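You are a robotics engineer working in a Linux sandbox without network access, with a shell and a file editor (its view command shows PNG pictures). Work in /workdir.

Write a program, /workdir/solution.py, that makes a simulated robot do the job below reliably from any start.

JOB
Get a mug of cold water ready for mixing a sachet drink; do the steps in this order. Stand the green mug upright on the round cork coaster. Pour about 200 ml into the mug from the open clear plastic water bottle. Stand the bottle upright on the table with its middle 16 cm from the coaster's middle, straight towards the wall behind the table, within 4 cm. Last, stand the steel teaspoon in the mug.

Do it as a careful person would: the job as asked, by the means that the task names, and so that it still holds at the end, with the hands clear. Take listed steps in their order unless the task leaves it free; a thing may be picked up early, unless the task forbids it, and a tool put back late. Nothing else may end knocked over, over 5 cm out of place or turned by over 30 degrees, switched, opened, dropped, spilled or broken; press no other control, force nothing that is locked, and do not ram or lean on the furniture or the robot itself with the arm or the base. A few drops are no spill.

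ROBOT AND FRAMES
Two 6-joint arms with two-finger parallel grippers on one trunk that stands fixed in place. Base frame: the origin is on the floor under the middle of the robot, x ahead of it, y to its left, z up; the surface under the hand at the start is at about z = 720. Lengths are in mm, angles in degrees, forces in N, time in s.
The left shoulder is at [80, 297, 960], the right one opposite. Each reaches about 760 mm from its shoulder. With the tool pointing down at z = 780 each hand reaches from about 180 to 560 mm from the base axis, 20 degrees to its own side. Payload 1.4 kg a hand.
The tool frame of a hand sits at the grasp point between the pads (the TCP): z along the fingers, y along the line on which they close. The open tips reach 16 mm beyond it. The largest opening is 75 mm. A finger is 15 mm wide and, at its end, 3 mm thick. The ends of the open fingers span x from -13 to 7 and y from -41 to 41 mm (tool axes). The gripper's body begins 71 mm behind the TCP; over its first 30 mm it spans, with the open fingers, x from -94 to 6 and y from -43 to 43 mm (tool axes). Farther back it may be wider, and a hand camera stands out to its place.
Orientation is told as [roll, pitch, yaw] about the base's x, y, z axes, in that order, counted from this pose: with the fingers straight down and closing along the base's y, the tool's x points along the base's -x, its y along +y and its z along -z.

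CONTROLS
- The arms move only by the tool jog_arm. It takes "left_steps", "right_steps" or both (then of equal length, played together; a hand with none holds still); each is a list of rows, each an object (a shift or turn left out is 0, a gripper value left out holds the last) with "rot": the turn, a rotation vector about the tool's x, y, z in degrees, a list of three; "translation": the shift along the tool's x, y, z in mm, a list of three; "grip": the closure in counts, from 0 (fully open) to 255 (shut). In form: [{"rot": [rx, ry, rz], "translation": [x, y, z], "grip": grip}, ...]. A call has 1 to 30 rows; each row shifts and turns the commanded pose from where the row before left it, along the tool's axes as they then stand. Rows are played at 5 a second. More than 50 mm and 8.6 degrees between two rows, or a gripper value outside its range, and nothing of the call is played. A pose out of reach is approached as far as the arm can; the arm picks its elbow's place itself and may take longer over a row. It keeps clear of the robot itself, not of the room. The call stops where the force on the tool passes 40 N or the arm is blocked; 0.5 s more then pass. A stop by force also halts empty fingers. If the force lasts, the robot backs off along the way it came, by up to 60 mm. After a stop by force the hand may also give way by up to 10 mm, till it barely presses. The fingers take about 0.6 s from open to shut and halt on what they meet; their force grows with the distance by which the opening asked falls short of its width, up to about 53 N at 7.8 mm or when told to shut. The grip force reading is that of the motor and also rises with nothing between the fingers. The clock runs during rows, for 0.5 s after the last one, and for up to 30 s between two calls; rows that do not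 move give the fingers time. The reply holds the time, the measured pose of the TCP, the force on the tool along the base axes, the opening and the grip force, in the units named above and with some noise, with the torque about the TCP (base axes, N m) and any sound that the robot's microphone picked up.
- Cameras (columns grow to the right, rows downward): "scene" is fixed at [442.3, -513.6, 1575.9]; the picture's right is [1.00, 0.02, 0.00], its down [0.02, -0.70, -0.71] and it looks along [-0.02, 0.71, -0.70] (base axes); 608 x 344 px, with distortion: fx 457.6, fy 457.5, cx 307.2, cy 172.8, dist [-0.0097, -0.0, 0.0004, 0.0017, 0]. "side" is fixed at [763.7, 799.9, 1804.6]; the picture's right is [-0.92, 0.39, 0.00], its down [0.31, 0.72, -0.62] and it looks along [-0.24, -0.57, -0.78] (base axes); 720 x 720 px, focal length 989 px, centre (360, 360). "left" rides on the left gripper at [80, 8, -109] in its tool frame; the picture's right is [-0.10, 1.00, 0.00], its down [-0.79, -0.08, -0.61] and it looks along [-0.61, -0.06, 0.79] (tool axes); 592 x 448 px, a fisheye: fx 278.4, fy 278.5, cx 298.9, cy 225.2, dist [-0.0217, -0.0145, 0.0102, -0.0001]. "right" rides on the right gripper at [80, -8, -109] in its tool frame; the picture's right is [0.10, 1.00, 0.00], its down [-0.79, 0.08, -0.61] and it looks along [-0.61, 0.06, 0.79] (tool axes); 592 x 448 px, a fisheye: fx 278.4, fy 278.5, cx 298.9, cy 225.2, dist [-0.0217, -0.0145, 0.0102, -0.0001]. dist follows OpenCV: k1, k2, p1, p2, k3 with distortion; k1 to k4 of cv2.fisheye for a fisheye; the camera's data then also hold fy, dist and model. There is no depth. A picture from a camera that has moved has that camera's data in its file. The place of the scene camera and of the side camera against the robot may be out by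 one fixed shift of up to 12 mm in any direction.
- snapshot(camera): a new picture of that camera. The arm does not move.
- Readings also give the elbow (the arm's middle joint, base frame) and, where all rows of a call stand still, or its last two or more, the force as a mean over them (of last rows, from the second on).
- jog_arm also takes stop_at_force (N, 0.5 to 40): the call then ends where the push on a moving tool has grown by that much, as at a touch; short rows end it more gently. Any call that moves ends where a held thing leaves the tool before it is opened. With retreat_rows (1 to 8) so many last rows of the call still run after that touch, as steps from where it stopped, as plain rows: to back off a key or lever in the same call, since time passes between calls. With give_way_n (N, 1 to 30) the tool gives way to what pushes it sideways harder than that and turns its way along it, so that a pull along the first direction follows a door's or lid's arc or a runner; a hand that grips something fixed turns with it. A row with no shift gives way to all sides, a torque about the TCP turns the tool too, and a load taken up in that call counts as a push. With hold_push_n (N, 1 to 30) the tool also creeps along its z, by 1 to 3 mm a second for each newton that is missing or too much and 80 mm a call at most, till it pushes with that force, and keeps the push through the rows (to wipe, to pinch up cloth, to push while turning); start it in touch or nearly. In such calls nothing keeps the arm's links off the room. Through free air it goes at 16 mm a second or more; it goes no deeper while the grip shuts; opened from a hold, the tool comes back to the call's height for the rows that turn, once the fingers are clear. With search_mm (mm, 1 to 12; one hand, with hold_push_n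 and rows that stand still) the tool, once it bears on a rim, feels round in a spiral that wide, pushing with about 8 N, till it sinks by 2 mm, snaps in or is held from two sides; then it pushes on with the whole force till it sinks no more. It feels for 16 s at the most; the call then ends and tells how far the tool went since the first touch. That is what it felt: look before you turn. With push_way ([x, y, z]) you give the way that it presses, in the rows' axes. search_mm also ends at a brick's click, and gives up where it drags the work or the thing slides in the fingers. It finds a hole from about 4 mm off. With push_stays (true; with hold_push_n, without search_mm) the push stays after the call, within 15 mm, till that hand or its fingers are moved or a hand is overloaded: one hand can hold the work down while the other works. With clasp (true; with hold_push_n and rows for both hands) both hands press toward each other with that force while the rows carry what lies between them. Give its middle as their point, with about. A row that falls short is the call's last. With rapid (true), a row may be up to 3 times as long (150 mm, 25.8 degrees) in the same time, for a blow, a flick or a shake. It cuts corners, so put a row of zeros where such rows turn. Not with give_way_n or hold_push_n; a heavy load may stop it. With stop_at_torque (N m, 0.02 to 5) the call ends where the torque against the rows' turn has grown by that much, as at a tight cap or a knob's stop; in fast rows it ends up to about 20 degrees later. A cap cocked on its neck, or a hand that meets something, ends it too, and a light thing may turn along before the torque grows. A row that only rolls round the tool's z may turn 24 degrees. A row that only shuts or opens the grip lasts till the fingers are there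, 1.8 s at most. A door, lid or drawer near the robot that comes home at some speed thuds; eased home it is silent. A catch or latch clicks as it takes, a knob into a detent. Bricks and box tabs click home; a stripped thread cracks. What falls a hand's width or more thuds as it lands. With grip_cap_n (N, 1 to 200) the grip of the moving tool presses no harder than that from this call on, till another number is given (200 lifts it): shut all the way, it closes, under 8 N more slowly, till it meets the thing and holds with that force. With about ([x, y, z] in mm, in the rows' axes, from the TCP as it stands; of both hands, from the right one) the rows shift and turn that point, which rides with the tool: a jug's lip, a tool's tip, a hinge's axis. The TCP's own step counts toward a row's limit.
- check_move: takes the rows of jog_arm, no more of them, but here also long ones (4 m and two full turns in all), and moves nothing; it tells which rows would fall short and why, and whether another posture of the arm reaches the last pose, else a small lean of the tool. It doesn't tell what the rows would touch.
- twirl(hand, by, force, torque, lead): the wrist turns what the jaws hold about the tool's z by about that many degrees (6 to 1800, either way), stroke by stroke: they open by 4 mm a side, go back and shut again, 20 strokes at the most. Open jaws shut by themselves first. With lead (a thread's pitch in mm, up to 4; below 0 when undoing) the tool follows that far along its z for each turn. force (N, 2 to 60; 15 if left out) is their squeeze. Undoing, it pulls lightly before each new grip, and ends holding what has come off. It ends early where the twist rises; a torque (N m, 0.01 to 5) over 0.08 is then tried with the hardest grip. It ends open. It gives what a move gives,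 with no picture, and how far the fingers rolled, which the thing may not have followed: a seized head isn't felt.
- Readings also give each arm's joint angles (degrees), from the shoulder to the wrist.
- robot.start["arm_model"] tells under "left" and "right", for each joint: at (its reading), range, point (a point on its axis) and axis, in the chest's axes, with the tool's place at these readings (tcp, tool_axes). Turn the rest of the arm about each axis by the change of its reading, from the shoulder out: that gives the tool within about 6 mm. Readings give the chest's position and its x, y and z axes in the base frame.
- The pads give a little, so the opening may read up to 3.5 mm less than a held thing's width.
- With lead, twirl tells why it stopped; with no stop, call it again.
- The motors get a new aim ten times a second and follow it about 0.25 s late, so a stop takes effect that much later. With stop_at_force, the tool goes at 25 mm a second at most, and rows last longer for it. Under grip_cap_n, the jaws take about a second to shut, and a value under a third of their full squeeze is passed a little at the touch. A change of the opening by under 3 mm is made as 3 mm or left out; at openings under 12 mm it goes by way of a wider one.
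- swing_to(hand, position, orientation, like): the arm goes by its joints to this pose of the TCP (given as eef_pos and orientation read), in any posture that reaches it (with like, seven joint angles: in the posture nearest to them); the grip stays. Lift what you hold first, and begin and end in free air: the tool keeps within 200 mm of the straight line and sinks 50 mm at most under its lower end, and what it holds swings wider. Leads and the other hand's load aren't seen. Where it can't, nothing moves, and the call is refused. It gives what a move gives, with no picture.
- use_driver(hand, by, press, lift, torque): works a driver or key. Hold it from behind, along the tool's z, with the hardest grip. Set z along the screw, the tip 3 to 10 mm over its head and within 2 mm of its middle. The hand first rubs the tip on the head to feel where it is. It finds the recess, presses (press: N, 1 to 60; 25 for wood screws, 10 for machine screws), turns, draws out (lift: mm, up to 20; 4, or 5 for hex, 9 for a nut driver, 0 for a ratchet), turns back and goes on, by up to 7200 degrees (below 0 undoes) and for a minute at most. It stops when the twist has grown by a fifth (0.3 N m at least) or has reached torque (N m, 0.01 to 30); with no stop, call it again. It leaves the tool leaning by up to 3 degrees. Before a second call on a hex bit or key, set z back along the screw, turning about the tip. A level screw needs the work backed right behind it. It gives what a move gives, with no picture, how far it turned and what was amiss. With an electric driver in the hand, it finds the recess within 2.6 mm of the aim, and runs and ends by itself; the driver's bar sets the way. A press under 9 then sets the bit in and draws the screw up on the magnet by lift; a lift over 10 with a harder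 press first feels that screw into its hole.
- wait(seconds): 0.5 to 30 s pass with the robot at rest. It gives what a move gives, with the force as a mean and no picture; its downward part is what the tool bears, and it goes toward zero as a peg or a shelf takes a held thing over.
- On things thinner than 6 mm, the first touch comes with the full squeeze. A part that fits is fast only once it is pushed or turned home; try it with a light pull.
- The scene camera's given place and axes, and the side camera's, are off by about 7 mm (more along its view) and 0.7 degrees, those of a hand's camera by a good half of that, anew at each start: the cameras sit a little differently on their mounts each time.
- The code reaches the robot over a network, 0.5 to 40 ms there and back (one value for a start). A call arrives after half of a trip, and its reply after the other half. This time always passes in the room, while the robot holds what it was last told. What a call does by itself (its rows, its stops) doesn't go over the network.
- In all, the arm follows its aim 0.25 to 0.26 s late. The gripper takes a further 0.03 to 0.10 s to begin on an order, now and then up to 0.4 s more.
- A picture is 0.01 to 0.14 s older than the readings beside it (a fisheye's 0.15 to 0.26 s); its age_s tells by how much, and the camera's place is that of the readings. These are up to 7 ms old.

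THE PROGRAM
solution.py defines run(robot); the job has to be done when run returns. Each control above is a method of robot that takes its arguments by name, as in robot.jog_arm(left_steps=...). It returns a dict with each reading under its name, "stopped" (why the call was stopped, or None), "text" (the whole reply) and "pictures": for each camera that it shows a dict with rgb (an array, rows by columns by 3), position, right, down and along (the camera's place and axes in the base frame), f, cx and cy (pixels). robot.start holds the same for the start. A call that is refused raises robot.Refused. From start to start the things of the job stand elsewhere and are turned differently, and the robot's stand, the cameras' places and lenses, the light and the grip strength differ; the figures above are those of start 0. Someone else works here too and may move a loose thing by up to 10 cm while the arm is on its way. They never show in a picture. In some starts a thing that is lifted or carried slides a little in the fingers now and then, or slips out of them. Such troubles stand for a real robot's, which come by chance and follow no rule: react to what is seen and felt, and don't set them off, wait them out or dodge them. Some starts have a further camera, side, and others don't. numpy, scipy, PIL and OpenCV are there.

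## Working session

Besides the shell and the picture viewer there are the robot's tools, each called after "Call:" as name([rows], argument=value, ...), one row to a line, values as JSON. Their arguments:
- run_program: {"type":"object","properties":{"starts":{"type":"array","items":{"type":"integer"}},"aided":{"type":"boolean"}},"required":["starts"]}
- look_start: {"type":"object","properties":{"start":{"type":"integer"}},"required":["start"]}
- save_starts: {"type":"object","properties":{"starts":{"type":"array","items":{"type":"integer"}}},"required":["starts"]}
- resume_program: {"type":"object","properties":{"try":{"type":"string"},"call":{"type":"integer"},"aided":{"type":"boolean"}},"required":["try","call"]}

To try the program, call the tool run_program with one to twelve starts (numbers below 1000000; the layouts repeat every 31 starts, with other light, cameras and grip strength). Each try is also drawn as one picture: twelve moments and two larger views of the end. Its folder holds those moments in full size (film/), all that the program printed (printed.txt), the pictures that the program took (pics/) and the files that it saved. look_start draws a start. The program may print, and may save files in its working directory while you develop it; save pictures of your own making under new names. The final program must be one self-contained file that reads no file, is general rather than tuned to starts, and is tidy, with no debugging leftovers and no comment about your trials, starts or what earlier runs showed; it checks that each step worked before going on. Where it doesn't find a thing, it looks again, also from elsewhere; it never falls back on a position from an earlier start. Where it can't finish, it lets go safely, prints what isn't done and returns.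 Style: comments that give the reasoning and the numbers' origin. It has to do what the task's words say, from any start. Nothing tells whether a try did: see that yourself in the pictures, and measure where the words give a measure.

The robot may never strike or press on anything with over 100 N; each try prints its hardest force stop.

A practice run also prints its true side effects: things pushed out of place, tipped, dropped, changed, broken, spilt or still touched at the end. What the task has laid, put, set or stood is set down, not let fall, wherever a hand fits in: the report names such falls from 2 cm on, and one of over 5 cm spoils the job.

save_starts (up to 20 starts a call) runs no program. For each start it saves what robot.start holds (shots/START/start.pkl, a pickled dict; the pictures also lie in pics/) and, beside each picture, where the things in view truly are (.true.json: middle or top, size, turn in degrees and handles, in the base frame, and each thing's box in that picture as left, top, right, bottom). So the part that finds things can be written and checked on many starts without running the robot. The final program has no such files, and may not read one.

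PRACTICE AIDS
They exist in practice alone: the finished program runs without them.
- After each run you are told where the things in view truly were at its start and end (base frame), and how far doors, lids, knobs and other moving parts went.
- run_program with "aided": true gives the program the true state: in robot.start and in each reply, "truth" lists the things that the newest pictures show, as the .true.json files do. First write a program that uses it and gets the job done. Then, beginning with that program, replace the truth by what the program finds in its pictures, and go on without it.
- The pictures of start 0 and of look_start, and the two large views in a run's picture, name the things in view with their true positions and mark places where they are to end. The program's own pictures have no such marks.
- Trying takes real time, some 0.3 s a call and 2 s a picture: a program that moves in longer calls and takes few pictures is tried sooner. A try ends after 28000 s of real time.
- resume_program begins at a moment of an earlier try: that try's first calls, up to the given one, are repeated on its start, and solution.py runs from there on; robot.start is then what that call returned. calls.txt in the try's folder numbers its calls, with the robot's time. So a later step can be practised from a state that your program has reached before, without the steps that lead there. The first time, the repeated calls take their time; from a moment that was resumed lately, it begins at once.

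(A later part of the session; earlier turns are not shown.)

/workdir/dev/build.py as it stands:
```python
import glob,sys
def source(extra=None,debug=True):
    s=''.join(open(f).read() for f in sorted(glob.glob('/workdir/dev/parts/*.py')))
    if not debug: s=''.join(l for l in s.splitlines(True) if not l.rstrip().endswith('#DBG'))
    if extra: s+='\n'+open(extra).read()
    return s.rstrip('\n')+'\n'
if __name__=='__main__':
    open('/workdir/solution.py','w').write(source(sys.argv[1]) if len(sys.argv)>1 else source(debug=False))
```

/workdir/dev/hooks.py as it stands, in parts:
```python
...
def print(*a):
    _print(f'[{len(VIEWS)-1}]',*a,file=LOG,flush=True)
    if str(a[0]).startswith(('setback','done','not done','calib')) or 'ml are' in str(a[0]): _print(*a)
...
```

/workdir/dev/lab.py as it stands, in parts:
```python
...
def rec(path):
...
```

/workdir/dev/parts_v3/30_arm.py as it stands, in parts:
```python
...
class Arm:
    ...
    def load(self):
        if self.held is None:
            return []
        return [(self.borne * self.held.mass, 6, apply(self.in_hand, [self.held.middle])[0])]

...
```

```bash
cd /workdir/dev && cat > n1.py <<'E'
from lab import *
import sys
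for r in sys.argv[1:]:
    D=pickle.load(open(f'/workdir/runs/{r}/rec.pkl','rb'))
    L=[l for l in D['log'] if l[0]=='jog_arm']; print(r,len(L),len(D['calls'])); n=0
    for j,(c,l) in enumerate(zip(D['calls'],L)):
        e=c['aim']-c['read']
        if not abs(e).max()<6:
            n+=1
            if n<7: print(j,c['name'],c['clock'],c['n'],c['aim'],c['read'],'\n    ',l[2]['text'][:420 if n<3 else 0].replace('\n',' | '))
    print('count',n); del D,L
E
python n1.py 016_start5 016_start0 016_start1 016_start2
```

```text
016_start5 216 216
196 left 505.7 22 [ 49.24  17.21  75.28  78.23 119.58  77.3 ] [ 39.2   3.8  87.5  67.9 114.9  41.7] 
     clock: 505.7 | left_eef_pos: [349.2, 120.5, 1044.5] | left_orientation: [3.8, -31.8, 6.1] | left_contact_force: [-1.2, 0.9, -1.6] | left_moment: [-0.05, 0.04, -0.01] | left_grip_width: 74.9 | left_finger_force: 0.1 | left_joint angles: [39.2, 3.8, 0.0, 87.5, 67.9, 114.9, 41.7] | left_elbow: [89.0, 275.9, 1223.0] | left hand out of reach, approached as far as the arm can: row 18 (row 18: the arm would meet the other arm; short by 5.0 m
197 left 511.3 18 [ 24.24 -25.53 137.2   19.28 123.49 107.3 ] [  0.9 -14.  121.7  15.4  90.5  74.1] 
     clock: 511.3 | left_eef_pos: [462.4, 253.1, 1057.4] | left_orientation: [-55.9, -13.5, 80.7] | left_contact_force: [1.6, 1.6, 2.6] | left_moment: [0.03, 0.11, -0.05] | left_grip_width: 74.9 | left_finger_force: 0.1 | left_joint angles: [0.9, -14.0, 0.0, 121.7, 15.4, 90.5, 74.1] | left_elbow: [16.0, 301.2, 1216.1] | right_eef_pos: [424.0, -2.5, 842.7] | right_orientation: [-0.2, -57.5, -0.9] | right_contact_force: [-1.3, -1.9, -2.3] | right_
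198 left 514.5 10 [-23.24  -1.66  97.27  74.22  64.49   5.7 ] [-15.9  34.1  39.1  87.8  70.6   3.6] 
     
count 3
016_start0 459 459
124 right 329.0 5 [ 49.87  77.71  18.6   87.46 129.19 -25.48] [ 49.6  76.3  23.3  79.7 125.9 -25.1] 
     clock: 329.0 | left_eef_pos: [355.9, 208.0, 1047.1] | left_orientation: [-0.1, -26.8, -45.2] | left_contact_force: [-1.9, -1.2, -0.8] | left_moment: [0.03, 0.01, 0.0] | left_grip_width: 75.0 | left_finger_force: 0.1 | left_joint angles: [13.8, -3.3, 0.0, 93.4, 66.7, 76.4, -28.6] | left_elbow: [64.0, 299.0, 1224.1] | right_eef_pos: [463.7, 1.0, 842.7] | right_orientation: [-33.5, 13.7, 70.3] | right_contact_force: [-6.1, -10.1, -4.8] | right
count 1
016_start1 203 203
count 0
016_start2 257 257
count 0
```

```bash
cd /workdir/dev; wc -l parts/*; cat parts/00_head* parts/10_kin* parts/20_cam*
```

```text
  105 parts/00_head.py
   60 parts/10_kin.py
   89 parts/20_cam.py
  164 parts/30_arm.py
  142 parts/40_calib.py
  225 parts/50_see.py
   26 parts/55_water.py
  108 parts/60_plan.py
  276 parts/70_hand.py
  292 parts/80_job.py
 1487 total
"""Get a mug of cold water ready for a sachet drink.

Lengths are in mm, angles in degrees, volumes in ml. A pose is a 4 x 4 matrix in the
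base frame; most helpers also take whole arrays of poses.
"""
import collections
import contextlib
import functools
import itertools

import cv2
import numpy as np
from scipy import ndimage
from scipy.spatial.distance import cdist
from scipy.spatial.transform import Rotation

TABLE_Z = 720.0
WATER = 200.0          # asked for
BOTTLE_OFFSET = 160.0  # asked for: from the coaster towards the wall, which is straight ahead


class Trouble(Exception):
    """A step cannot be done, or did not work."""


def require(condition, complaint):
    if not condition:
        raise Trouble(complaint)


# --------------------------------------------------------------------------- poses

def shift(x=0.0, y=0.0, z=0.0):
    xyz = np.stack(np.broadcast_arrays(x, y, z), -1)
    pose = np.tile(np.eye(4), xyz.shape[:-1] + (1, 1))
    pose[..., :3, 3] = xyz
    return pose


def turn(axis, degrees):
    angle = np.radians(degrees)
    i, j = {"x": (1, 2), "y": (2, 0), "z": (0, 1)}[axis]
    pose = np.tile(np.eye(4), np.shape(angle) + (1, 1))
    pose[..., i, i] = pose[..., j, j] = np.cos(angle)
    pose[..., j, i] = np.sin(angle)
    pose[..., i, j] = -np.sin(angle)
    return pose


def make_pose(position, rotation):
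    pose = shift(*position)
    pose[:3, :3] = rotation.as_matrix()
    return pose


def apply(pose, points):
    """The points (n x 3) as one pose, or each of many, carries them."""
    return np.asarray(points, float) @ np.swapaxes(pose[..., :3, :3], -1, -2) + pose[..., None, :3, 3]


def turn_vector(pose):
    return Rotation.from_matrix(pose[..., :3, :3]).as_rotvec(degrees=True)


def straight(start, end, count=None):
    """Poses on the straight way from start (left out) to end; without a count, 10 mm or 3 degrees apart."""
    way = end[:3, 3] - start[:3, 3]
    spin = turn_vector(inv(start) @ end)
    count = count or int(max(norm(way) / 10, norm(spin) / 3)) + 1
    share = np.arange(1, count + 1)[:, None] / count
    poses = shift(*(start[:3, 3] + share * way).T)
    poses[:, :3, :3] = start[:3, :3] @ Rotation.from_rotvec(share * spin, degrees=True).as_matrix()
    return poses


def norm(vectors):
    return np.linalg.norm(vectors, axis=-1)


def unit(vectors):
    return vectors / norm(vectors)[..., None]


def bearing(vector):
    return np.degrees(np.arctan2(vector[..., 1], vector[..., 0]))


def tilt_of(pose):
    return np.degrees(np.arccos(pose[2, 2].clip(-1, 1)))


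def heading(degrees):
    angle = np.radians(degrees)
    return np.stack([np.cos(angle), np.sin(angle), 0 * angle], -1)


def grid(*ranges):
    """Every combination of the ranges, as one flat array for each."""
    return [axis.ravel().astype(float) for axis in np.meshgrid(*ranges, indexing="ij")]


inv = np.linalg.inv
UP = np.array([0.0, 0.0, 1.0])
DOWN = turn("y", 180)  # the tool at roll, pitch and yaw 0


# ---------------------------------------------------------------------- kinematics
# The lengths and limits are those of robot.start["arm_model"]. The right arm mirrors
# the left, so `side` (+1 left, -1 right) is all that tells them apart.

JOINTS = [0, 1, 3, 4, 5, 6]  # the third of the seven readings is not a real joint
LIMITS = np.array([[-148, 173], [-88, 118], [2, 175], [-88, 88], [2, 178], [-118, 118]], float)
UPPER_ARM, FOREARM, WRIST_DROP = 264.0, (245.0, 60.0), 74.0
WRIST_TO_TCP = (44.0, 0.0, 166.3)
ELBOW_STRAIGHT = np.degrees(np.arctan2(FOREARM[1], FOREARM[0]))  # joint 3 at full stretch


def chain(side, q):
    """The frames of the six joints, then the tool's."""
    q = np.moveaxis(np.asarray(q, float), -1, 0)
    links = [shift(60, 300 * side, 960) @ turn("z", -side * q[0]),
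             shift(x=20) @ turn("y", q[1]),
             shift(z=UPPER_ARM) @ turn("y", q[2] - 90),
             shift(FOREARM[0], 0, FOREARM[1]) @ turn("y", q[3] - 90),
             shift(z=-WRIST_DROP) @ turn("x", side * (q[4] - 90)),
             turn("z", side * q[5]),
             DOWN @ shift(*WRIST_TO_TCP)]
    return list(itertools.accumulate(links, np.matmul))


def forward(side, q):
    return chain(side, q)[-1]


def inverse(side, pose):
    """The joint angles for a tool pose, elbow up; NaN where it is out of reach."""
    wrist = (pose @ inv(shift(*WRIST_TO_TCP)))[..., :3, 3] - [60, 300 * side, 960]
    swivel = bearing(wrist)
    rest = turn("z", -swivel) @ pose @ DOWN  # = turn y, then x, then z
    pitch = np.arctan2(rest[..., 0, 2], rest[..., 2, 2])
    yaw = -np.degrees(np.arcsin(rest[..., 1, 2].clip(-1, 1)))
    roll = np.degrees(np.arctan2(rest[..., 1, 0], rest[..., 1, 1]))
    out = norm(wrist[..., :2]) - 20 + WRIST_DROP * np.sin(pitch)
    up = wrist[..., 2] + WRIST_DROP * np.cos(pitch)
    a, b, c = UPPER_ARM, np.hypot(*FOREARM), np.hypot(out, up)
    with np.errstate(invalid="ignore"):
        elbow = 180 + ELBOW_STRAIGHT - np.degrees(np.arccos((a * a + b * b - c * c) / (2 * a * b)))
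        shoulder = np.degrees(np.arctan2(out, up) - np.arccos((a * a + c * c - b * b) / (2 * a * c)))
    return np.stack([-side * swivel, shoulder, elbow, np.degrees(pitch) + 180 - shoulder - elbow,
                     90 + side * yaw, side * roll], -1)


def torques(side, q, masses):
    """What the masses, each (kg, index of its frame, place in that frame), put on each joint (N m)."""
    frames = chain(side, q)
    axes = [-side * frames[0][..., :3, 2]] + [frame[..., :3, 1] for frame in frames[1:4]]
    axes += [side * frames[4][..., :3, 0], side * frames[5][..., :3, 2]]
    total = np.zeros(np.shape(q))
    for mass, link, place in masses:
        centre = apply(frames[link], [place])[..., 0, :]
        for j in range(min(link, 5) + 1):
            moment = np.cross(centre - frames[j][..., :3, 3], [0, 0, -9.81e-3 * mass])
            total[..., j] += (moment * axes[j]).sum(-1)
    return total


# ------------------------------------------------------------------------- cameras

LENS_RADIUS = 285    # pixels; the fisheye's picture fades out beyond
CAMERA_PITCH = 37.6  # between a hand's camera and its fingers

# A colour is told by log(R/G) and log(B/G), less those of the table's wood, which cancels
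# a camera's cast. These are the factors of the two and a constant.
COLOURS = {"green": (-3.3, 0.0, -0.5), "cork": (5.0, 0.0, 0.0), "grey": (0.0, 4.0, -0.2),
           "yellow": (0.5, -1.0, 0.5), "blue": (-1.0, 1.0, -0.5)}


class View:
    """A picture of a hand's fisheye camera, and the posture that it was taken in."""

    def __init__(self, arm, picture):
        self.arm = arm
        self.joints, self.width, self.held = arm.bent_joints(), arm.width, arm.held
        self.rgb = picture["rgb"]
        self.focal = np.array([picture["f"], picture["fy"]])
        self.centre = np.array([picture["cx"], picture["cy"]])
        self.dist = np.r_[np.asarray(picture["dist"])[::-1], 1.0]
        self.stains = {}
        self.place()

    def place(self):
        """Sets the poses of the tool and the camera by the arm's calibration."""
        self.tool = self.arm.forward(self.joints + self.arm.offsets)
        self.pose = self.tool @ self.arm.mount
        self.eye = self.pose[:3, 3]

    def pixels(self, points):
        local = (np.asarray(points, float) - self.eye) @ self.pose[:3, :3]
        across = norm(local[..., :2]) + 1e-9
        angle = np.arctan2(across, local[..., 2])
        scale = angle * np.polyval(self.dist, angle ** 2) / across
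        return local[..., :2] * scale[..., None] * self.focal + self.centre

    def own_rays(self, pixels):
        """The directions of the pixels in the camera's axes."""
        flat = (np.asarray(pixels, float) - self.centre) / self.focal
        angle = radius = norm(flat) + 1e-9
        for _ in range(5):
            angle = radius / np.polyval(self.dist, angle ** 2)
        return np.concatenate([flat * (np.sin(angle) / radius)[..., None], np.cos(angle)[..., None]], -1)

    def on_level(self, pixels, z):
        """Where the pixels' rays come down to height z."""
        rays = self.own_rays(pixels) @ self.pose[:3, :3].T
        return self.eye + rays * ((z - self.eye[2]) / np.minimum(rays[..., 2:], -1e-3))

    def sample(self, image, points):
        """A float image's values where the points (rows by columns by 3) lie in the picture; NaN outside it."""
        return cv2.remap(image, self.pixels(points).astype(np.float32), None, cv2.INTER_LINEAR,
                         borderValue=[np.nan] * 4)

    def logs(self):
        return np.log(cv2.GaussianBlur(self.rgb.astype(np.float32), (0, 0), 0.6) + 4)

    def tints(self):
        """log(R/G) and log(B/G) of each pixel, which shadows and brightness leave alone."""
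        return self.logs[..., ::2] - self.logs[..., 1:2]

    def blind(self):
        """NaN for the pixels outside the lens's circle or taken up by the hand, 0 for the others."""
        hand = np.zeros(self.rgb.shape[:2], np.uint8)
        fingers = finger_points(self.width)
        palm = np.column_stack(grid([-94, 7], np.linspace(-64, 64, 5), [-68, -120]))
        for part in (fingers[fingers[:, 1] > 0], fingers[fingers[:, 1] < 0], palm):
            cv2.fillConvexPoly(hand, cv2.convexHull(self.pixels(apply(self.tool, part)).astype(np.int32)), 1)
        rows, columns = np.indices(hand.shape)
        outside = np.hypot(columns - self.centre[0], rows - self.centre[1]) > LENS_RADIUS
        return np.where(outside | ndimage.binary_dilation(hand, iterations=4), np.nan, 0).astype(np.float32)

    def stain(self, name, spread=0):
        """How strongly each pixel, or one within `spread` pixels of it, shows a stain, from 0 to 1."""
        if (name, spread) not in self.stains:
            if name == "ink":  # much less red than its surroundings
                value = 2.5 * (cv2.GaussianBlur(self.logs[..., 0], (0, 0), 5) - self.logs[..., 0])
            elif name == "outline":  # any change from pixel to pixel
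                value = 5 * np.hypot(*np.gradient(self.logs, axis=(0, 1))).mean(2)
            else:
                value = (self.tints - self.arm.wood) @ COLOURS[name][:2] + COLOURS[name][2]
            disc = cv2.getStructuringElement(cv2.MORPH_ELLIPSE, (2 * spread + 1,) * 2)
            self.stains[name, spread] = cv2.dilate(value.clip(0, 1).astype(np.float32), disc) + self.blind
        return self.stains[name, spread]
```

```bash
cd /workdir/dev; cat parts/30_arm* parts/40_calib*
```

```text
# ---------------------------------------------------------------------------- arms
# Three things part a commanded posture from the true one:
#   friction and load keep the motors short of their aim (seen in the readings);
#   links and gears bend under weight and have play (the same at every start);
#   each joint's zero is off by some degrees (found anew by `calibrate`).
# The constants were fitted to camera poses recovered from pictures in many postures.

LINK_MASSES = [(1.5, 1, (0, 0, 132)), (1.0, 2, (122, 0, 30)), (0.45, 3, (0, 0, -37)),
               (0.35, 4, (0, 0, -20)), (0.6, 5, (0, 0, -80))]
BENDING = np.array([0.0, 0.05, 0.05, 0.38, 1.1, 0.0])          # degrees per N m of the arm's weight
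LOAD_BENDING = np.array([0.0, 0.05, 0.05, 0.4, 0.6, 0.6])      # degrees per N m of a load
PLAY = np.array([0.10, 0.03, 0.03, 0.03, 0.03, 0.04])          # degrees, against the last motion
FRICTION = np.array([0.14, 0.55, 0.45, 0.30, 0.25, 0.26])      # degrees that a motor trails by
SOFTNESS = np.array([0.72, 0.72, 0.72, 5.7, 5.7, 5.7])         # degrees that a motor yields per N m
OPENING = 75.0


class Arm:
    """One arm, steered in true poses."""

    def __init__(self, robot, name):
        self.robot, self.name = robot, name
        self.side = 1 if name == "left" else -1
        self.reply = robot.start
        self.offsets = np.zeros(6)
        self.base = np.eye(4)      # how the arm truly sits on the trunk
        self.motion = np.zeros(6)  # the way each joint last went, -1 to 1
        self.trim = np.zeros(6)    # what the aim still needed beyond the model
        self.held = None           # the thing in the fingers
        self.in_hand = np.eye(4)   # its pose in the tool's frame
        self.borne = 0.0           # the share of its weight that the arm bears
        self.jaws = None           # how the fingers take it
        self.retreat = None        # how the tool backs off from it; None once it has
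        self.setbacks = 0          # since it was taken
        self.intended = []         # postures that the other arm has to leave room for
        self.aim = self.read_pose()
        picture = robot.start["pictures"][name]
        axes = Rotation.from_matrix(np.column_stack([picture[key] for key in ("right", "down", "along")]))
        self.mount = inv(self.aim) @ make_pose(picture["position"], axes)

    def read(self, key):
        return np.asarray(self.reply[f"{self.name}_{key}"], float)

    def read_pose(self):
        angles = Rotation.from_euler("xyz", self.read("orientation"), degrees=True)
        return make_pose(self.read("eef_pos"), angles) @ DOWN

    @property
    def load(self):
        if self.held is None:
            return []
        return [(self.borne * self.held.mass, 6, apply(self.in_hand, [self.held.middle])[0])]

    def held_balls(self):
        return () if self.held is None else self.held.balls_at(self.in_hand)

    def bending(self, q):
        return (BENDING * torques(self.side, q, LINK_MASSES)
                + LOAD_BENDING * torques(self.side, q, self.load))

    def bent_joints(self):
        q = self.read("joint angles")[JOINTS]
        return q + self.bending(q) - PLAY * self.motion

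    def forward(self, q):
        return self.base @ forward(self.side, q)

    def inverse(self, pose):
        return inverse(self.side, inv(self.base) @ pose)

    @property
    def joints(self):
        return self.bent_joints() + self.offsets

    @property
    def pose(self):
        return self.forward(self.joints)

    @property
    def width(self):
        return float(self.read("grip_width"))

    def holds(self):
        return self.jaws.narrowest < self.width < self.jaws.widest

    def call(self, rows, **options):
        try:
            self.reply = self.robot.jog_arm(**{f"{self.name}_steps": rows}, **options)
            stopped = self.reply["stopped"]
        except self.robot.Refused as refusal:
            stopped = refusal
        if stopped:
            self.aim, self.trim = self.read_pose(), np.zeros(6)
            raise Trouble(f"the {self.name} arm was stopped: {stopped}")
        require(self.held is None or self.holds(), f"the {self.name} hand has lost its hold")

    def move(self, path, speed=150.0, within=None):
        """Goes through closely spaced postures at about `speed` mm/s, and settles if told how closely."""
        require((slack(self, path) > -9).all(), f"the {self.name} arm cannot reach that far")
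        path = np.vstack([self.joints, path])
        poses = self.forward(path)
        # A degree counts as 5 mm, which keeps turning as far inside a row's limit as shifting.
        steps = np.maximum(norm(np.diff(poses[:, :3, 3], axis=0)),
                           5 * norm(turn_vector(inv(poses[:-1]) @ poses[1:])))
        along = np.r_[0, np.cumsum(steps + 1e-6)]
        count = int(along[-1] / (speed / 5) * 1.25) + 1
        marks = np.linspace(0, 1, count + 1)
        marks -= 0.25 * np.sin(2 * np.pi * marks) / (2 * np.pi)  # eases in and out
        postures = np.column_stack([np.interp(marks * along[-1], along, q) for q in path.T])
        for first in range(1, count + 1, 30):
            self.call([self.row_to(postures[i], postures[i] - postures[i - 1])
                       for i in range(first, min(first + 30, count + 1))])
        if within:
            self.settle(path[-1], within)

    def row_to(self, q, change):
        """The row that brings the true joints to q, with all that is known of the arm allowed for."""
        self.motion = (self.motion + change / 0.15).clip(-1, 1)
        aim = forward(self.side, q - self.offsets - self.bending(q) + self.trim
                      + (FRICTION + PLAY) * self.motion - SOFTNESS * torques(self.side, q, self.load))
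        step = inv(self.aim) @ aim
        # What is beyond a row's limit of 50 mm and 8.6 degrees is left to the next row.
        way, spin = np.array([step[:3, 3], turn_vector(step)]) / max(1, norm(step[:3, 3]) / 49, norm(turn_vector(step)) / 8.4)
        self.aim = self.aim @ make_pose(way, Rotation.from_rotvec(spin, degrees=True))
        return {"translation": way.tolist(), "rot": spin.tolist()}

    def settle(self, q, within=1.5):
        """Nudges the aim until the readings put the tool within so many mm of posture q."""
        goal = self.forward(q)
        for _ in range(5):
            miss = inv(goal) @ self.pose
            if max(norm(miss[:3, 3]), 3 * norm(turn_vector(miss))) < within:
                return
            error = q - self.joints
            self.trim = (self.trim + (0.7 * error).clip(-2, 2)).clip(-5, 5)
            self.call([self.row_to(q, 0 * error)])

    def bear(self, share, q):
        """Takes over or hands back the held thing's weight, with the aim kept on posture q."""
        rows = []
        for self.borne in np.linspace(self.borne, share, 4)[1:]:
            self.trim = 0.5 * self.trim
            rows.append(self.row_to(q, 0 * q))
        self.call(rows)

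    def line(self, pose):
        """The postures of the straight way from here to a pose."""
        return self.inverse(straight(self.pose, pose))

    def swing(self, q):
        """The postures from here to q with all joints turning evenly."""
        return np.linspace(self.joints, q, int(abs(q - self.joints).max() / 2) + 2)[1:]

    def grip(self, width, force=200):
        self.call([{"grip": int(round(255 * (1 - width / OPENING)))}], grip_cap_n=force)

    def wait(self, seconds):
        self.reply = self.robot.wait(seconds=seconds)

    def look(self):
        self.wait(0.5)  # a fisheye's picture is up to 0.26 s old, so the arm first comes to rest
        return View(self, self.robot.snapshot(camera=self.name)["pictures"][self.name])


# --------------------------------------------------------------------- calibration
# The survey postures turn every joint widely (which is what tells the joints' zeros
# apart), show the whole work area many times over, and keep the fingers 8 cm above a
# standing bottle. PARK is out of the other arm's way.

PARK = np.array([-30, -20, 100, 70, 90, 0], float)
SURVEY = np.array([[-36, 0, 93, 69, 72, -44], [-29, 10, 61, 77, 74, -59], [-33, 30, 60, 73, 47, -75],
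                   [-7, 34, 21, 79, 54, -72], [48, 13, 103, 8, 113, -52], [10, -10, 130, 7, 63, -106],
                   [75, 3, 65, 79, 122, -50], [49, 17, 76, 78, 119, 77], [24, -26, 137, 20, 123, 107],
                   [-23, -2, 98, 74, 65, 6], PARK], float)
AT_WORK = np.array([20, 40, 75, 65, 90, 0], float)  # the hand pointing down, just over the table
FINGERTIPS = np.array([[5.5, -39.3, 16.0], [5.5, 39.3, 16.0]])  # their corners nearest the camera


def find_hand(views):
    """What all of an arm's pictures share: the mask of the clear field, and the fingertips' pixels."""
    # The dark hand stays put while the bright room moves behind it.
    bright = np.percentile([view.rgb.max(2) for view in views], 65, axis=0).astype(np.float32)
    tips, limits = [], []
    for u, v in views[0].pixels(apply(views[0].tool, FINGERTIPS)).astype(int):
        window = cv2.resize(bright[v - 35:v + 45, u - 35:u + 35], None, fx=4, fy=4, interpolation=cv2.INTER_CUBIC)
        limits.append((np.percentile(window, 3) + np.median(window)) / 2)
        parts, _ = ndimage.label(window < limits[-1])
        rows, columns = np.nonzero(parts == np.bincount(parts[-1], minlength=2)[1:].argmax() + 1)
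        tips.append([u - 35.4 + columns[rows < rows.min() + 6].mean() / 4, v - 35.5 + rows.min() / 4])
    dark = ndimage.binary_opening(bright < 1.1 * max(limits), iterations=1)
    parts, _ = ndimage.label(dark)
    hand = ndimage.binary_fill_holes(parts == np.bincount(parts[-40:, 250:350].ravel(), minlength=2)[1:].argmax() + 1)
    rows, columns = np.indices(bright.shape)
    lens = np.hypot(columns - views[0].centre[0], rows - views[0].centre[1]) < LENS_RADIUS
    return lens & ~ndimage.binary_dilation(hand, iterations=4), np.array(tips)


def match_views(views):
    """Spots seen in two views: both views' indices and both rays, in the cameras' axes."""
    sift = cv2.SIFT_create(contrastThreshold=0.008, enable_precise_upscale=True)  # wood grain is faint
    spots = []
    for view in views:
        keys, looks = sift.detectAndCompute(cv2.cvtColor(view.rgb, cv2.COLOR_RGB2GRAY),
                                            view.arm.field.astype(np.uint8))
        spots.append((view.own_rays([key.pt for key in keys]), np.sqrt(looks / looks.sum(1, keepdims=True))))
    found = []
    for i, j in itertools.combinations(range(len(views)), 2):
        distance = np.sqrt((2 - 2 * spots[i][1] @ spots[j][1].T).clip(0))
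        partner = distance.argmin(1)
        best, second = np.partition(distance, 1, axis=1)[:, :2].T
        sure = (distance.argmin(0)[partner] == np.arange(len(partner))) & (best < 0.75 * second)
        a, b = spots[i][0][sure], spots[j][0][partner[sure]]
        if len(a) < 12:
            continue
        _, agree = cv2.findEssentialMat(a[:, :2] / a[:, 2:], b[:, :2] / b[:, 2:], np.eye(3),
                                        cv2.USAC_ACCURATE, 0.999, 0.004)
        if agree is not None and agree.sum() >= 12:
            keep = np.flatnonzero(agree)[:120]  # no one pair shall outvote the others
            found.append((np.full(len(keep), i), np.full(len(keep), j), a[keep], b[keep]))
    if len(found) < len(views):
        raise Trouble("the survey pictures have too little in common to calibrate the arms")
    return [np.concatenate(column) for column in zip(*found)]


def calibrate(arms, views):
    """Finds the joints' zeros, the arms' seats and the cameras' mounts that make all views agree.

    The two rays of a matched spot must meet, most of them on the table top, and the
    fingertips must appear where they are.
    """
    groups = [[i for i, view in enumerate(views) if view.arm is arm] for arm in arms]
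    tip_rays = []
    for arm, group in zip(arms, groups):
        arm.field, tips = find_hand([views[i] for i in group])
        tip_rays.append(views[group[0]].own_rays(tips))
    first, second, first_rays, second_rays = match_views(views)
    joints = np.array([view.joints for view in views])
    given_mounts = [arm.mount for arm in arms]
    count = len(first)

    def parts(k, x):
        """An arm's 17 unknowns as its joints' zeros, its camera's mount and its seat."""
        shoulder = shift(60, 300 * arms[k].side, 960)
        return (x[:6], shift(*x[6:9]) @ given_mounts[k] @ make_pose((0, 0, 0), Rotation.from_rotvec(x[9:12], degrees=True)),
                shift(*x[12:15]) @ shoulder @ turn("x", x[15]) @ turn("y", x[16]) @ inv(shoulder))

    def errors(x):
        """How far the rays miss each other, the table top and the fingertips (pixels); the hands' drift (mm)."""
        poses, tips, drifts = np.zeros((len(views), 4, 4)), [], []
        for k, (arm, own) in enumerate(zip(arms, x.reshape(2, -1))):
            offsets, mount, base = parts(k, own)
            poses[groups[k]] = base @ forward(arm.side, joints[groups[k]] + offsets) @ mount
            tips.append((unit(apply(inv(mount), FINGERTIPS)) - tip_rays[k])[:, :2].ravel())
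            drifts.append((base @ forward(arm.side, AT_WORK + offsets) - forward(arm.side, AT_WORK))[:3, 3])
        a = np.einsum("nij,nj->ni", poses[first, :3, :3], first_rays)
        b = np.einsum("nij,nj->ni", poses[second, :3, :3], second_rays)
        span = poses[first, :3, 3] - poses[second, :3, 3]
        apart = (np.cross(a, b) * span).sum(1) / np.hypot(norm(np.cross(a, span)), norm(np.cross(b, span)))
        a_down, b_down = np.maximum(-a[:, 2], 0.05), np.maximum(-b[:, 2], 0.05)
        a_far, b_far = (poses[first, 2, 3] - TABLE_Z) / a_down, (poses[second, 2, 3] - TABLE_Z) / b_down
        gap = (span + a * a_far[:, None] - b * b_far[:, None])[:, :2]
        off_table = (gap * unit(span[:, :2])).sum(1) / np.hypot(a_far / a_down, b_far / b_down)
        return np.concatenate([views[0].focal[0] * np.concatenate([apart, off_table, *tips]), *drifts])

    # How far each unknown may be expected to be out. The pictures cannot tell where the
    # whole scene lies; that comes from the hands being within about 7 mm of their readings.
    spread = np.tile([0.5, 0.5, 0.8, 4, 3, 3, 5, 5, 5, 0.3, 0.3, 0.3, 30, 30, 30, 0.5, 0.5], 2)
    x = np.zeros(len(spread))
    # The tolerance shrinks, so that false matches and spots off the table drop out.
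    for step, tolerance in enumerate([40, 20, 10, 5, 3, 2, 3, 2, 1.5, 1, 1, 0.7, 0.7, 0.7]):
        error = errors(x)
        slopes = np.column_stack([(errors(x + 1e-4 * d) - error) / 1e-4 for d in np.eye(len(x))])
        weights = 0.2 / (1 + (error / tolerance) ** 2) ** 2
        weights[count:2 * count] *= step >= 6
        weights[-14:-6] = 6 / (1 + (error[-14:-6] / max(tolerance, 4)) ** 2)
        weights[-6:] = 7 ** -2.0
        x -= np.linalg.solve((slopes.T * weights) @ slopes + np.diag(spread ** -2.0),
                             slopes.T @ (weights * error) + x / spread ** 2)
    left_over = np.median(abs(errors(x)[:count]))
    print(f"calibrated on {count} matches, {left_over:.2f} px left over")
    if left_over > 1.0:
        raise Trouble("the survey pictures do not agree with the arms' model")
    for k, (arm, own) in enumerate(zip(arms, x.reshape(2, -1))):
        arm.offsets, arm.mount, arm.base = parts(k, own)
    for view in views:
        view.place()


def survey(arms):
    """Lifts both arms clear, photographs the table from all survey postures, and calibrates."""
    for arm in arms:
        # Straight up first, in case the hand starts low; tipping it keeps joint 4 in range.
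        pose = arm.pose
        if pose[2, 3] < 1000:
            raised = shift(*pose[:2, 3], 1030) @ turn("y", -15) @ DOWN
            arm.move(arm.line(raised))
        arm.move(arm.swing(PARK))
    views = []
    for arm in arms:
        for posture in SURVEY:
            arm.move(arm.swing(posture))
            views.append(arm.look())
    calibrate(arms, views)
    return views
```

```bash
cd /workdir/dev; cat parts/50_see* parts/55_water*
```

```text
# -------------------------------------------------------------------------- things
# A thing is found by trying poses for it and seeing how well its marks then fall on the
# pictures. Marks are (stain, points, the way into the stain, two ways out of it).

FINE = 2.5     # the narrowest gap over which a contrast is taken
CLOSE = 330.0  # within this distance a pixel is about a millimetre wide
BLEED = {"green": 1.5}  # the pixels by which a bright background eats into a dark stain


def hoop(radius, z, half_span=180, count=16):
    """Points on a level circle, evenly to both sides of +x."""
    return radius * heading(np.linspace(-half_span, half_span, 2 * count + 1)[1::2]) + z * UP


def edge(stain, points, outward):
    """Marks for where a stain ends."""
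    return stain, *np.broadcast_arrays(points, -outward, outward, outward)


def stripe(stain, points, across):
    """Marks for a thin line of a stain."""
    return stain, *np.broadcast_arrays(points, 0, 2 * across, -2 * across)


def border(stain, points, outward):
    """Marks for a thin line of a stain that may go on to one side."""
    return stain, *np.broadcast_arrays(points, 0, 2 * outward, 2 * outward)


def flanks(radius, heights):
    """Points and normals on both sides of a round thing seen from +x; a near eye grazes it at about 80 degrees."""
    angles, z = grid([-80, 80], heights)
    return np.resize(radius, (len(z), 1)) * heading(angles) + np.outer(z, UP), heading(angles)


class Thing:
    """One of the job's things. Its frame has z up and its origin where it stands.

    facing: marks that look the same from all sides, given for an eye towards +x
    fixed: marks that turn with the thing
    below: what takes the place of `facing` for an eye under the thing's top
    above: further marks of that kind that show only from above
    girth: the width of a thing that the fingers squeeze narrower
    solids: upright cylinders (x, radius, height) that cover it where it stands
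    clear: the clarity from which it counts as seen
    balls, corners: balls (x, y, z, radius) and points that cover it in a hand
    """

    def __init__(self, name, mass, solids, balls, corners, facing, fixed=(), below=(), above=(),
                 girth=None, clear=0.3):
        self.name, self.mass, self.girth, self.clear = name, mass, girth, clear
        self.solids = np.array(solids, float)
        self.facing, self.fixed, self.below, self.above = facing, fixed, below or facing, above
        self.balls = np.vstack([balls, np.pad(np.concatenate(corners), ((0, 0), (0, 1)))])
        self.middle = [0, 0, 0.4 * self.solids[0, 2]]
        self.pose = None

    @property
    def place(self):
        return self.pose[:3, 3]

    def balls_at(self, pose):
        return np.column_stack([apply(pose, self.balls[:, :3]), self.balls[:, 3]])

    def contrasts(self, view, poses, gap, turned=True):
        """For each pose, each mark's contrast over `gap` mm to both sides; NaN where it is not in sight.

        A gap wider than the finest also widens thin lines, so that a coarse search does not step over them.
        """
        eye = np.einsum("nji,nj->ni", poses[:, :3, :3], view.eye - poses[:, :3, 3])
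        distance = np.median(norm(eye - self.middle))
        facing = poses @ turn("z", bearing(eye))
        if view.held is self and self.girth:  # the pads give 1.5 mm of their own
            facing = facing * [1, (view.width + 1.5) / self.girth, 1, 1]
        steepness = np.median(unit(eye - self.solids[0, 2] * UP)[:, 2])
        groups = [(self.below if steepness < 0 else self.facing, facing),
                  (self.above if steepness > 0.4 else (), facing), (self.fixed if turned else (), poses)]
        found, pixel = [], distance / view.focal[0]
        for marks, frames in groups:
            for stain, points, *ways in marks:
                spread = 0 if ways[0].any() else int(min((gap - FINE) / pixel, 12))
                points = points + ways[0] * BLEED.get(stain, 0) * pixel
                inside, *outside = (view.sample(view.stain(stain, spread), apply(frames, points + gap * way))
                                    for way in ways)
                found.append(inside - np.maximum(*outside))
        return np.concatenate(found, 1)

    def ranked(self, views, poses, gap, turned=True):
        """The poses, those that suit the views best first."""
        scores = sum(np.nansum(self.contrasts(view, poses, gap, turned), 1) for view in views)
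        return poses[np.argsort(-scores, kind="stable")]

    def clarity(self, views, pose):
        """The marks' mean contrast in the best sixth of the views; a view counts as showing half of them at least."""
        found = [self.contrasts(view, pose[None], 3.5) for view in views]
        means = sorted(np.nansum(marks) / max(np.isfinite(marks).sum(), marks.size / 2) for marks in found)
        return np.mean(means[-len(views) // 6:])

    def polish(self, views, pose, nudges):
        """Climbs to the best pose near this one; nudges(step) gives the changes that are allowed."""
        for step in (2.0, 1.0, 0.5):
            for _ in range(8):
                last, pose = pose, self.ranked(views, pose @ nudges(step), FINE + 0.75 * (step - 0.5))[0]
                if np.array_equal(last, pose):
                    break
        return pose

    def search(self, views, xs, ys, level):
        """The best upright pose over this grid, and its clarity.

        From close by, a tall thing's size tells its distance, so its height is left free
        too: that takes up the few millimetres by which the hand's own height is out.
        """
        poses = shift(*grid(xs, ys, [level]))
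        nearest = min(norm(poses[:, :3, 3].mean(0) + self.middle - view.eye) for view in views)
        rises = [0, -1, 1] if nearest < CLOSE and self.solids[0, 2] > 50 and len(views) == 1 else [0]

        def nudges(step):
            x, y, z, yaw = step * np.array(grid([0, -1, 1], [0, -1, 1], rises, [0, -1, 1] if self.fixed else [0]))
            return shift(x, y, z) @ turn("z", yaw)

        poses = self.ranked(views, (poses[:, None] @ shift(z=5.0 * np.array(rises))).reshape(-1, 4, 4), 6.0, False)
        if self.fixed:
            poses = self.ranked(views, (poses[:60, None] @ turn("z", np.arange(0, 360, 4))).reshape(-1, 4, 4), 5.0)
        poses = self.ranked(views, (poses[:40 // len(views) + 4, None] @ nudges(2.5)).reshape(-1, 4, 4), 3.5)
        pose = self.polish(views, poses[0], nudges)
        return pose, self.clarity(views, pose)


# The sizes below were measured on pictures of the things.

MUG_HEIGHT, MUG_BORE, MUG_FLOOR = 95.0, 35.0, 5.0  # the bore is a radius
COASTER_HEIGHT = 6.0
BOTTLE_HEIGHT = 213.0


def make_mug():
    ear = np.array([[50, 0, 79], [62, 0, 75], [70, 0, 63], [71, 0, 50], [67, 0, 36], [59, 0, 23], [50, 0, 16]], float)
    round_ear = [side * way for side in (1, -1) for way in (5 * unit(ear - [42, 0, 50]), 6.5 * heading(90))]
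    return Thing("mug", 0.34, [(0, 39, 95), (58, 19, 85)],
                 [(0, 0, 48, 39), (58, 0, 35, 19), (58, 0, 65, 19)], [hoop(39, 0, count=10), hoop(39, 95, count=10)],
                 facing=[edge("green", *flanks(39.3, np.arange(12, 90, 10))),
                         edge("green", hoop(38, 95.3, 70, 10), unit(hoop(-0.7, 1, 70, 10))),
                         edge("green", hoop(38, 1.5, 60, 6), unit(hoop(1, -1, 60, 6)))],
                 fixed=[edge("green", ear + way, unit(way)) for way in round_ear],
                 above=[edge("grey", hoop(38, 95, count=18), hoop(1, 0, count=18))])


def make_coaster():
    return Thing("coaster", 0.01, [(0, 50, 6)], [(0, 0, 3, 3)], [hoop(50, 0)],
                 facing=[edge("cork", hoop(50, 4, count=24), hoop(1, 0, count=24))], clear=0.18)


def make_bottle():
    # The label (65 to 113 mm) has a navy line along both edges; the neck has a yellow ring.
    # From above, the label and the foot show grey against the table. From below, the grey
    # wall is behind it, and only the outline tells its sides.
    heights = np.r_[20:112:10, 140:186:7.5]
    sides, outward = flanks(np.interp(heights, [135, 190], [32, 12]), heights)
    return Thing("bottle", 0.4, [(0, 32, 145), (0, 24, 175), (0, 16, 213)],
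                 [(0, 0, z, 32) for z in (32, 55, 80, 105, 128)] + [(0, 0, 155, 24), (0, 0, 178, 16), (0, 0, 199, 16)],
                 [hoop(31, 0, count=10), hoop(13, 213, count=6)],
                 facing=[stripe("yellow", hoop(15, 201, 80, 6), UP), stripe("ink", hoop(32, 112.5, 55, 4), UP),
                         border("ink", hoop(32, 66.5, 55, 8), -UP), border("blue", hoop(32, 66.5, 55, 4), -UP),
                         edge("grey", *flanks(31, np.r_[5:30:6, 68:112:5])),
                         edge("grey", hoop(28, 1, 85, 8), unit(hoop(1, -0.7, 85, 8)))],
                 below=[border("yellow", hoop(15, 201, 80, 12), UP), stripe("ink", hoop(32, 112.5, 65, 12), 0.7 * UP),
                        border("ink", hoop(32, 66.5, 65, 4), -UP), border("blue", hoop(32, 66.5, 65, 8), -UP),
                        stripe("outline", sides, outward)], girth=64)


def make_spoon():
    # The origin is under the bowl's middle. The handle falls from the neck to the table.
    bowl = hoop(1, 0)
    handle = np.column_stack([np.linspace(-32, -112, 17), np.zeros(17), np.linspace(12, -1, 17).clip(1.5)])
    return Thing("spoon", 0.02, [(0, 22, 14), (-45, 22, 13), (-92, 25, 6)],
                 [(0, 0, 10, 10), (-40, 0, 10, 4)], [hoop(1, 10, count=8) * [23, 15, 1], [(-117, 0, 1)]],
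                 facing=[edge("grey", hoop(17, 9, count=8), hoop(1, 0, count=8))],
                 fixed=[edge("grey", bowl * [22, 14, 0] + 10 * UP, bowl), stripe("grey", handle, 1.3 * heading(90)),
                        edge("grey", np.tile([-117, 0, 1.5], (2, 1)), heading(180))], clear=0.55)


# ----------------------------------------------------------------------- the table

WORK_AREA = np.column_stack(grid(np.arange(330, 700, 10), np.arange(-350, 350, 10), [TABLE_Z]))[None]


def learn_wood(arm, views):
    """Takes the table's tints as this arm's camera sees them."""
    arm.wood = np.nanmedian([view.sample(view.tints + view.blind[..., None], WORK_AREA)
                             for view in views if view.arm is arm], (0, 1, 2))


def wood_share(views, points):
    """The share of the views that show wood at each of the points (rows by columns by 3).

    In log(B/G), grey things are 0.4 over the wood and a yellow cap 0.8 under it. Steel
    mirrors the wood's tints, but is darker than the arms' shadows are.
    """
    votes = []
    for view in views:
        light, blueness = view.logs[..., 1] + view.blind, view.tints[..., 1] - view.arm.wood[1]
        wood = (light > np.nanmedian(view.sample(light, WORK_AREA)) - 0.5) & (blueness > -0.4) & (blueness < 0.18)
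        votes.append(view.sample(wood + view.blind, points))
    return np.nansum(votes, 0) / np.isfinite(votes).sum(0).clip(1)


def find_clutter(views, known):
    """Upright cylinders (x, y, radius, top) round all that stands within reach, but for the known ones."""
    step = 5
    points = np.stack(np.meshgrid(np.arange(180, 890, step), np.arange(-600, 600, step), [TABLE_Z], indexing="ij"), -1)[:, :, 0]
    patches, _ = ndimage.label(wood_share(views, points) < 0.33)
    depth = step * ndimage.distance_transform_edt((patches > 0) & ~np.isin(patches, patches[0]))  # the first row is floor
    found = []
    while depth.max() > 9:  # the widest circle that fits into what is left of the patches
        place, radius = points.reshape(-1, 3)[depth.argmax()], depth.max()
        depth[norm(points - place) < radius + 15] = 0
        if (norm(known[:, :2] - place[:2]) > known[:, 2] + 5).all():
            # It ends where wood shows behind it, or else is taken as half again as tall as it is wide.
            heights = np.linspace(0, 3 * radius, 16)
            free = wood_share(views, place + heights[None, :, None] * UP)[0] > 0.5
            found.append((*place[:2], radius + 8, TABLE_Z + heights[free].min(initial=3 * radius)))
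    return np.reshape(found, (-1, 4))


# --------------------------------------------------------------------------- water
# Water may look darker or brighter than the mug's white wall, but it is always bluer:
# log(B/R) steps up by 0.1 to 0.2 at the waterline, and by half that at most at a shadow.

WALL_HEIGHTS = np.arange(0, MUG_HEIGHT, 0.5)


def wall_blueness(view, place):
    """log(B/R) of the mug's far inner wall at each height; the median passes over the jet and the bottle's neck."""
    around = heading(bearing(place - view.eye) + np.arange(-75, 76, 2.5))
    rays = place + MUG_BORE * around + WALL_HEIGHTS[:, None, None] * UP - view.eye
    eye = view.eye - place - MUG_HEIGHT * UP
    entries = eye - rays * eye[2] / rays[..., 2:]  # where the rays pass the mouth
    blueness = view.sample(view.tints[..., 1] - view.tints[..., 0] + view.blind, view.eye + rays)
    seen = np.isfinite(blueness) & ((entries @ eye < 0) | (norm(entries) < MUG_BORE - 2.5))
    return np.array([np.median(row[shown]) if shown.sum() > 8 else np.nan for row, shown in zip(blueness, seen)])


def water_shown(blueness):
    """The water under the strongest step in blueness; 0 if there is no such step."""
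    ramp = np.sin(np.linspace(0, 2 * np.pi, 37))  # reaches 9 mm each way, for the cameras blur colours
    steps = np.nan_to_num(np.correlate(blueness, 2 * ramp / abs(ramp).sum(), "valid"))
    level = WALL_HEIGHTS[len(ramp) // 2 + steps.argmax()]
    print("   step", level, steps.max().round(3))  #DBG
    return np.pi * MUG_BORE ** 2 * (level - MUG_FLOOR) / 1000 if steps.max() > 0.055 else 0.0
```

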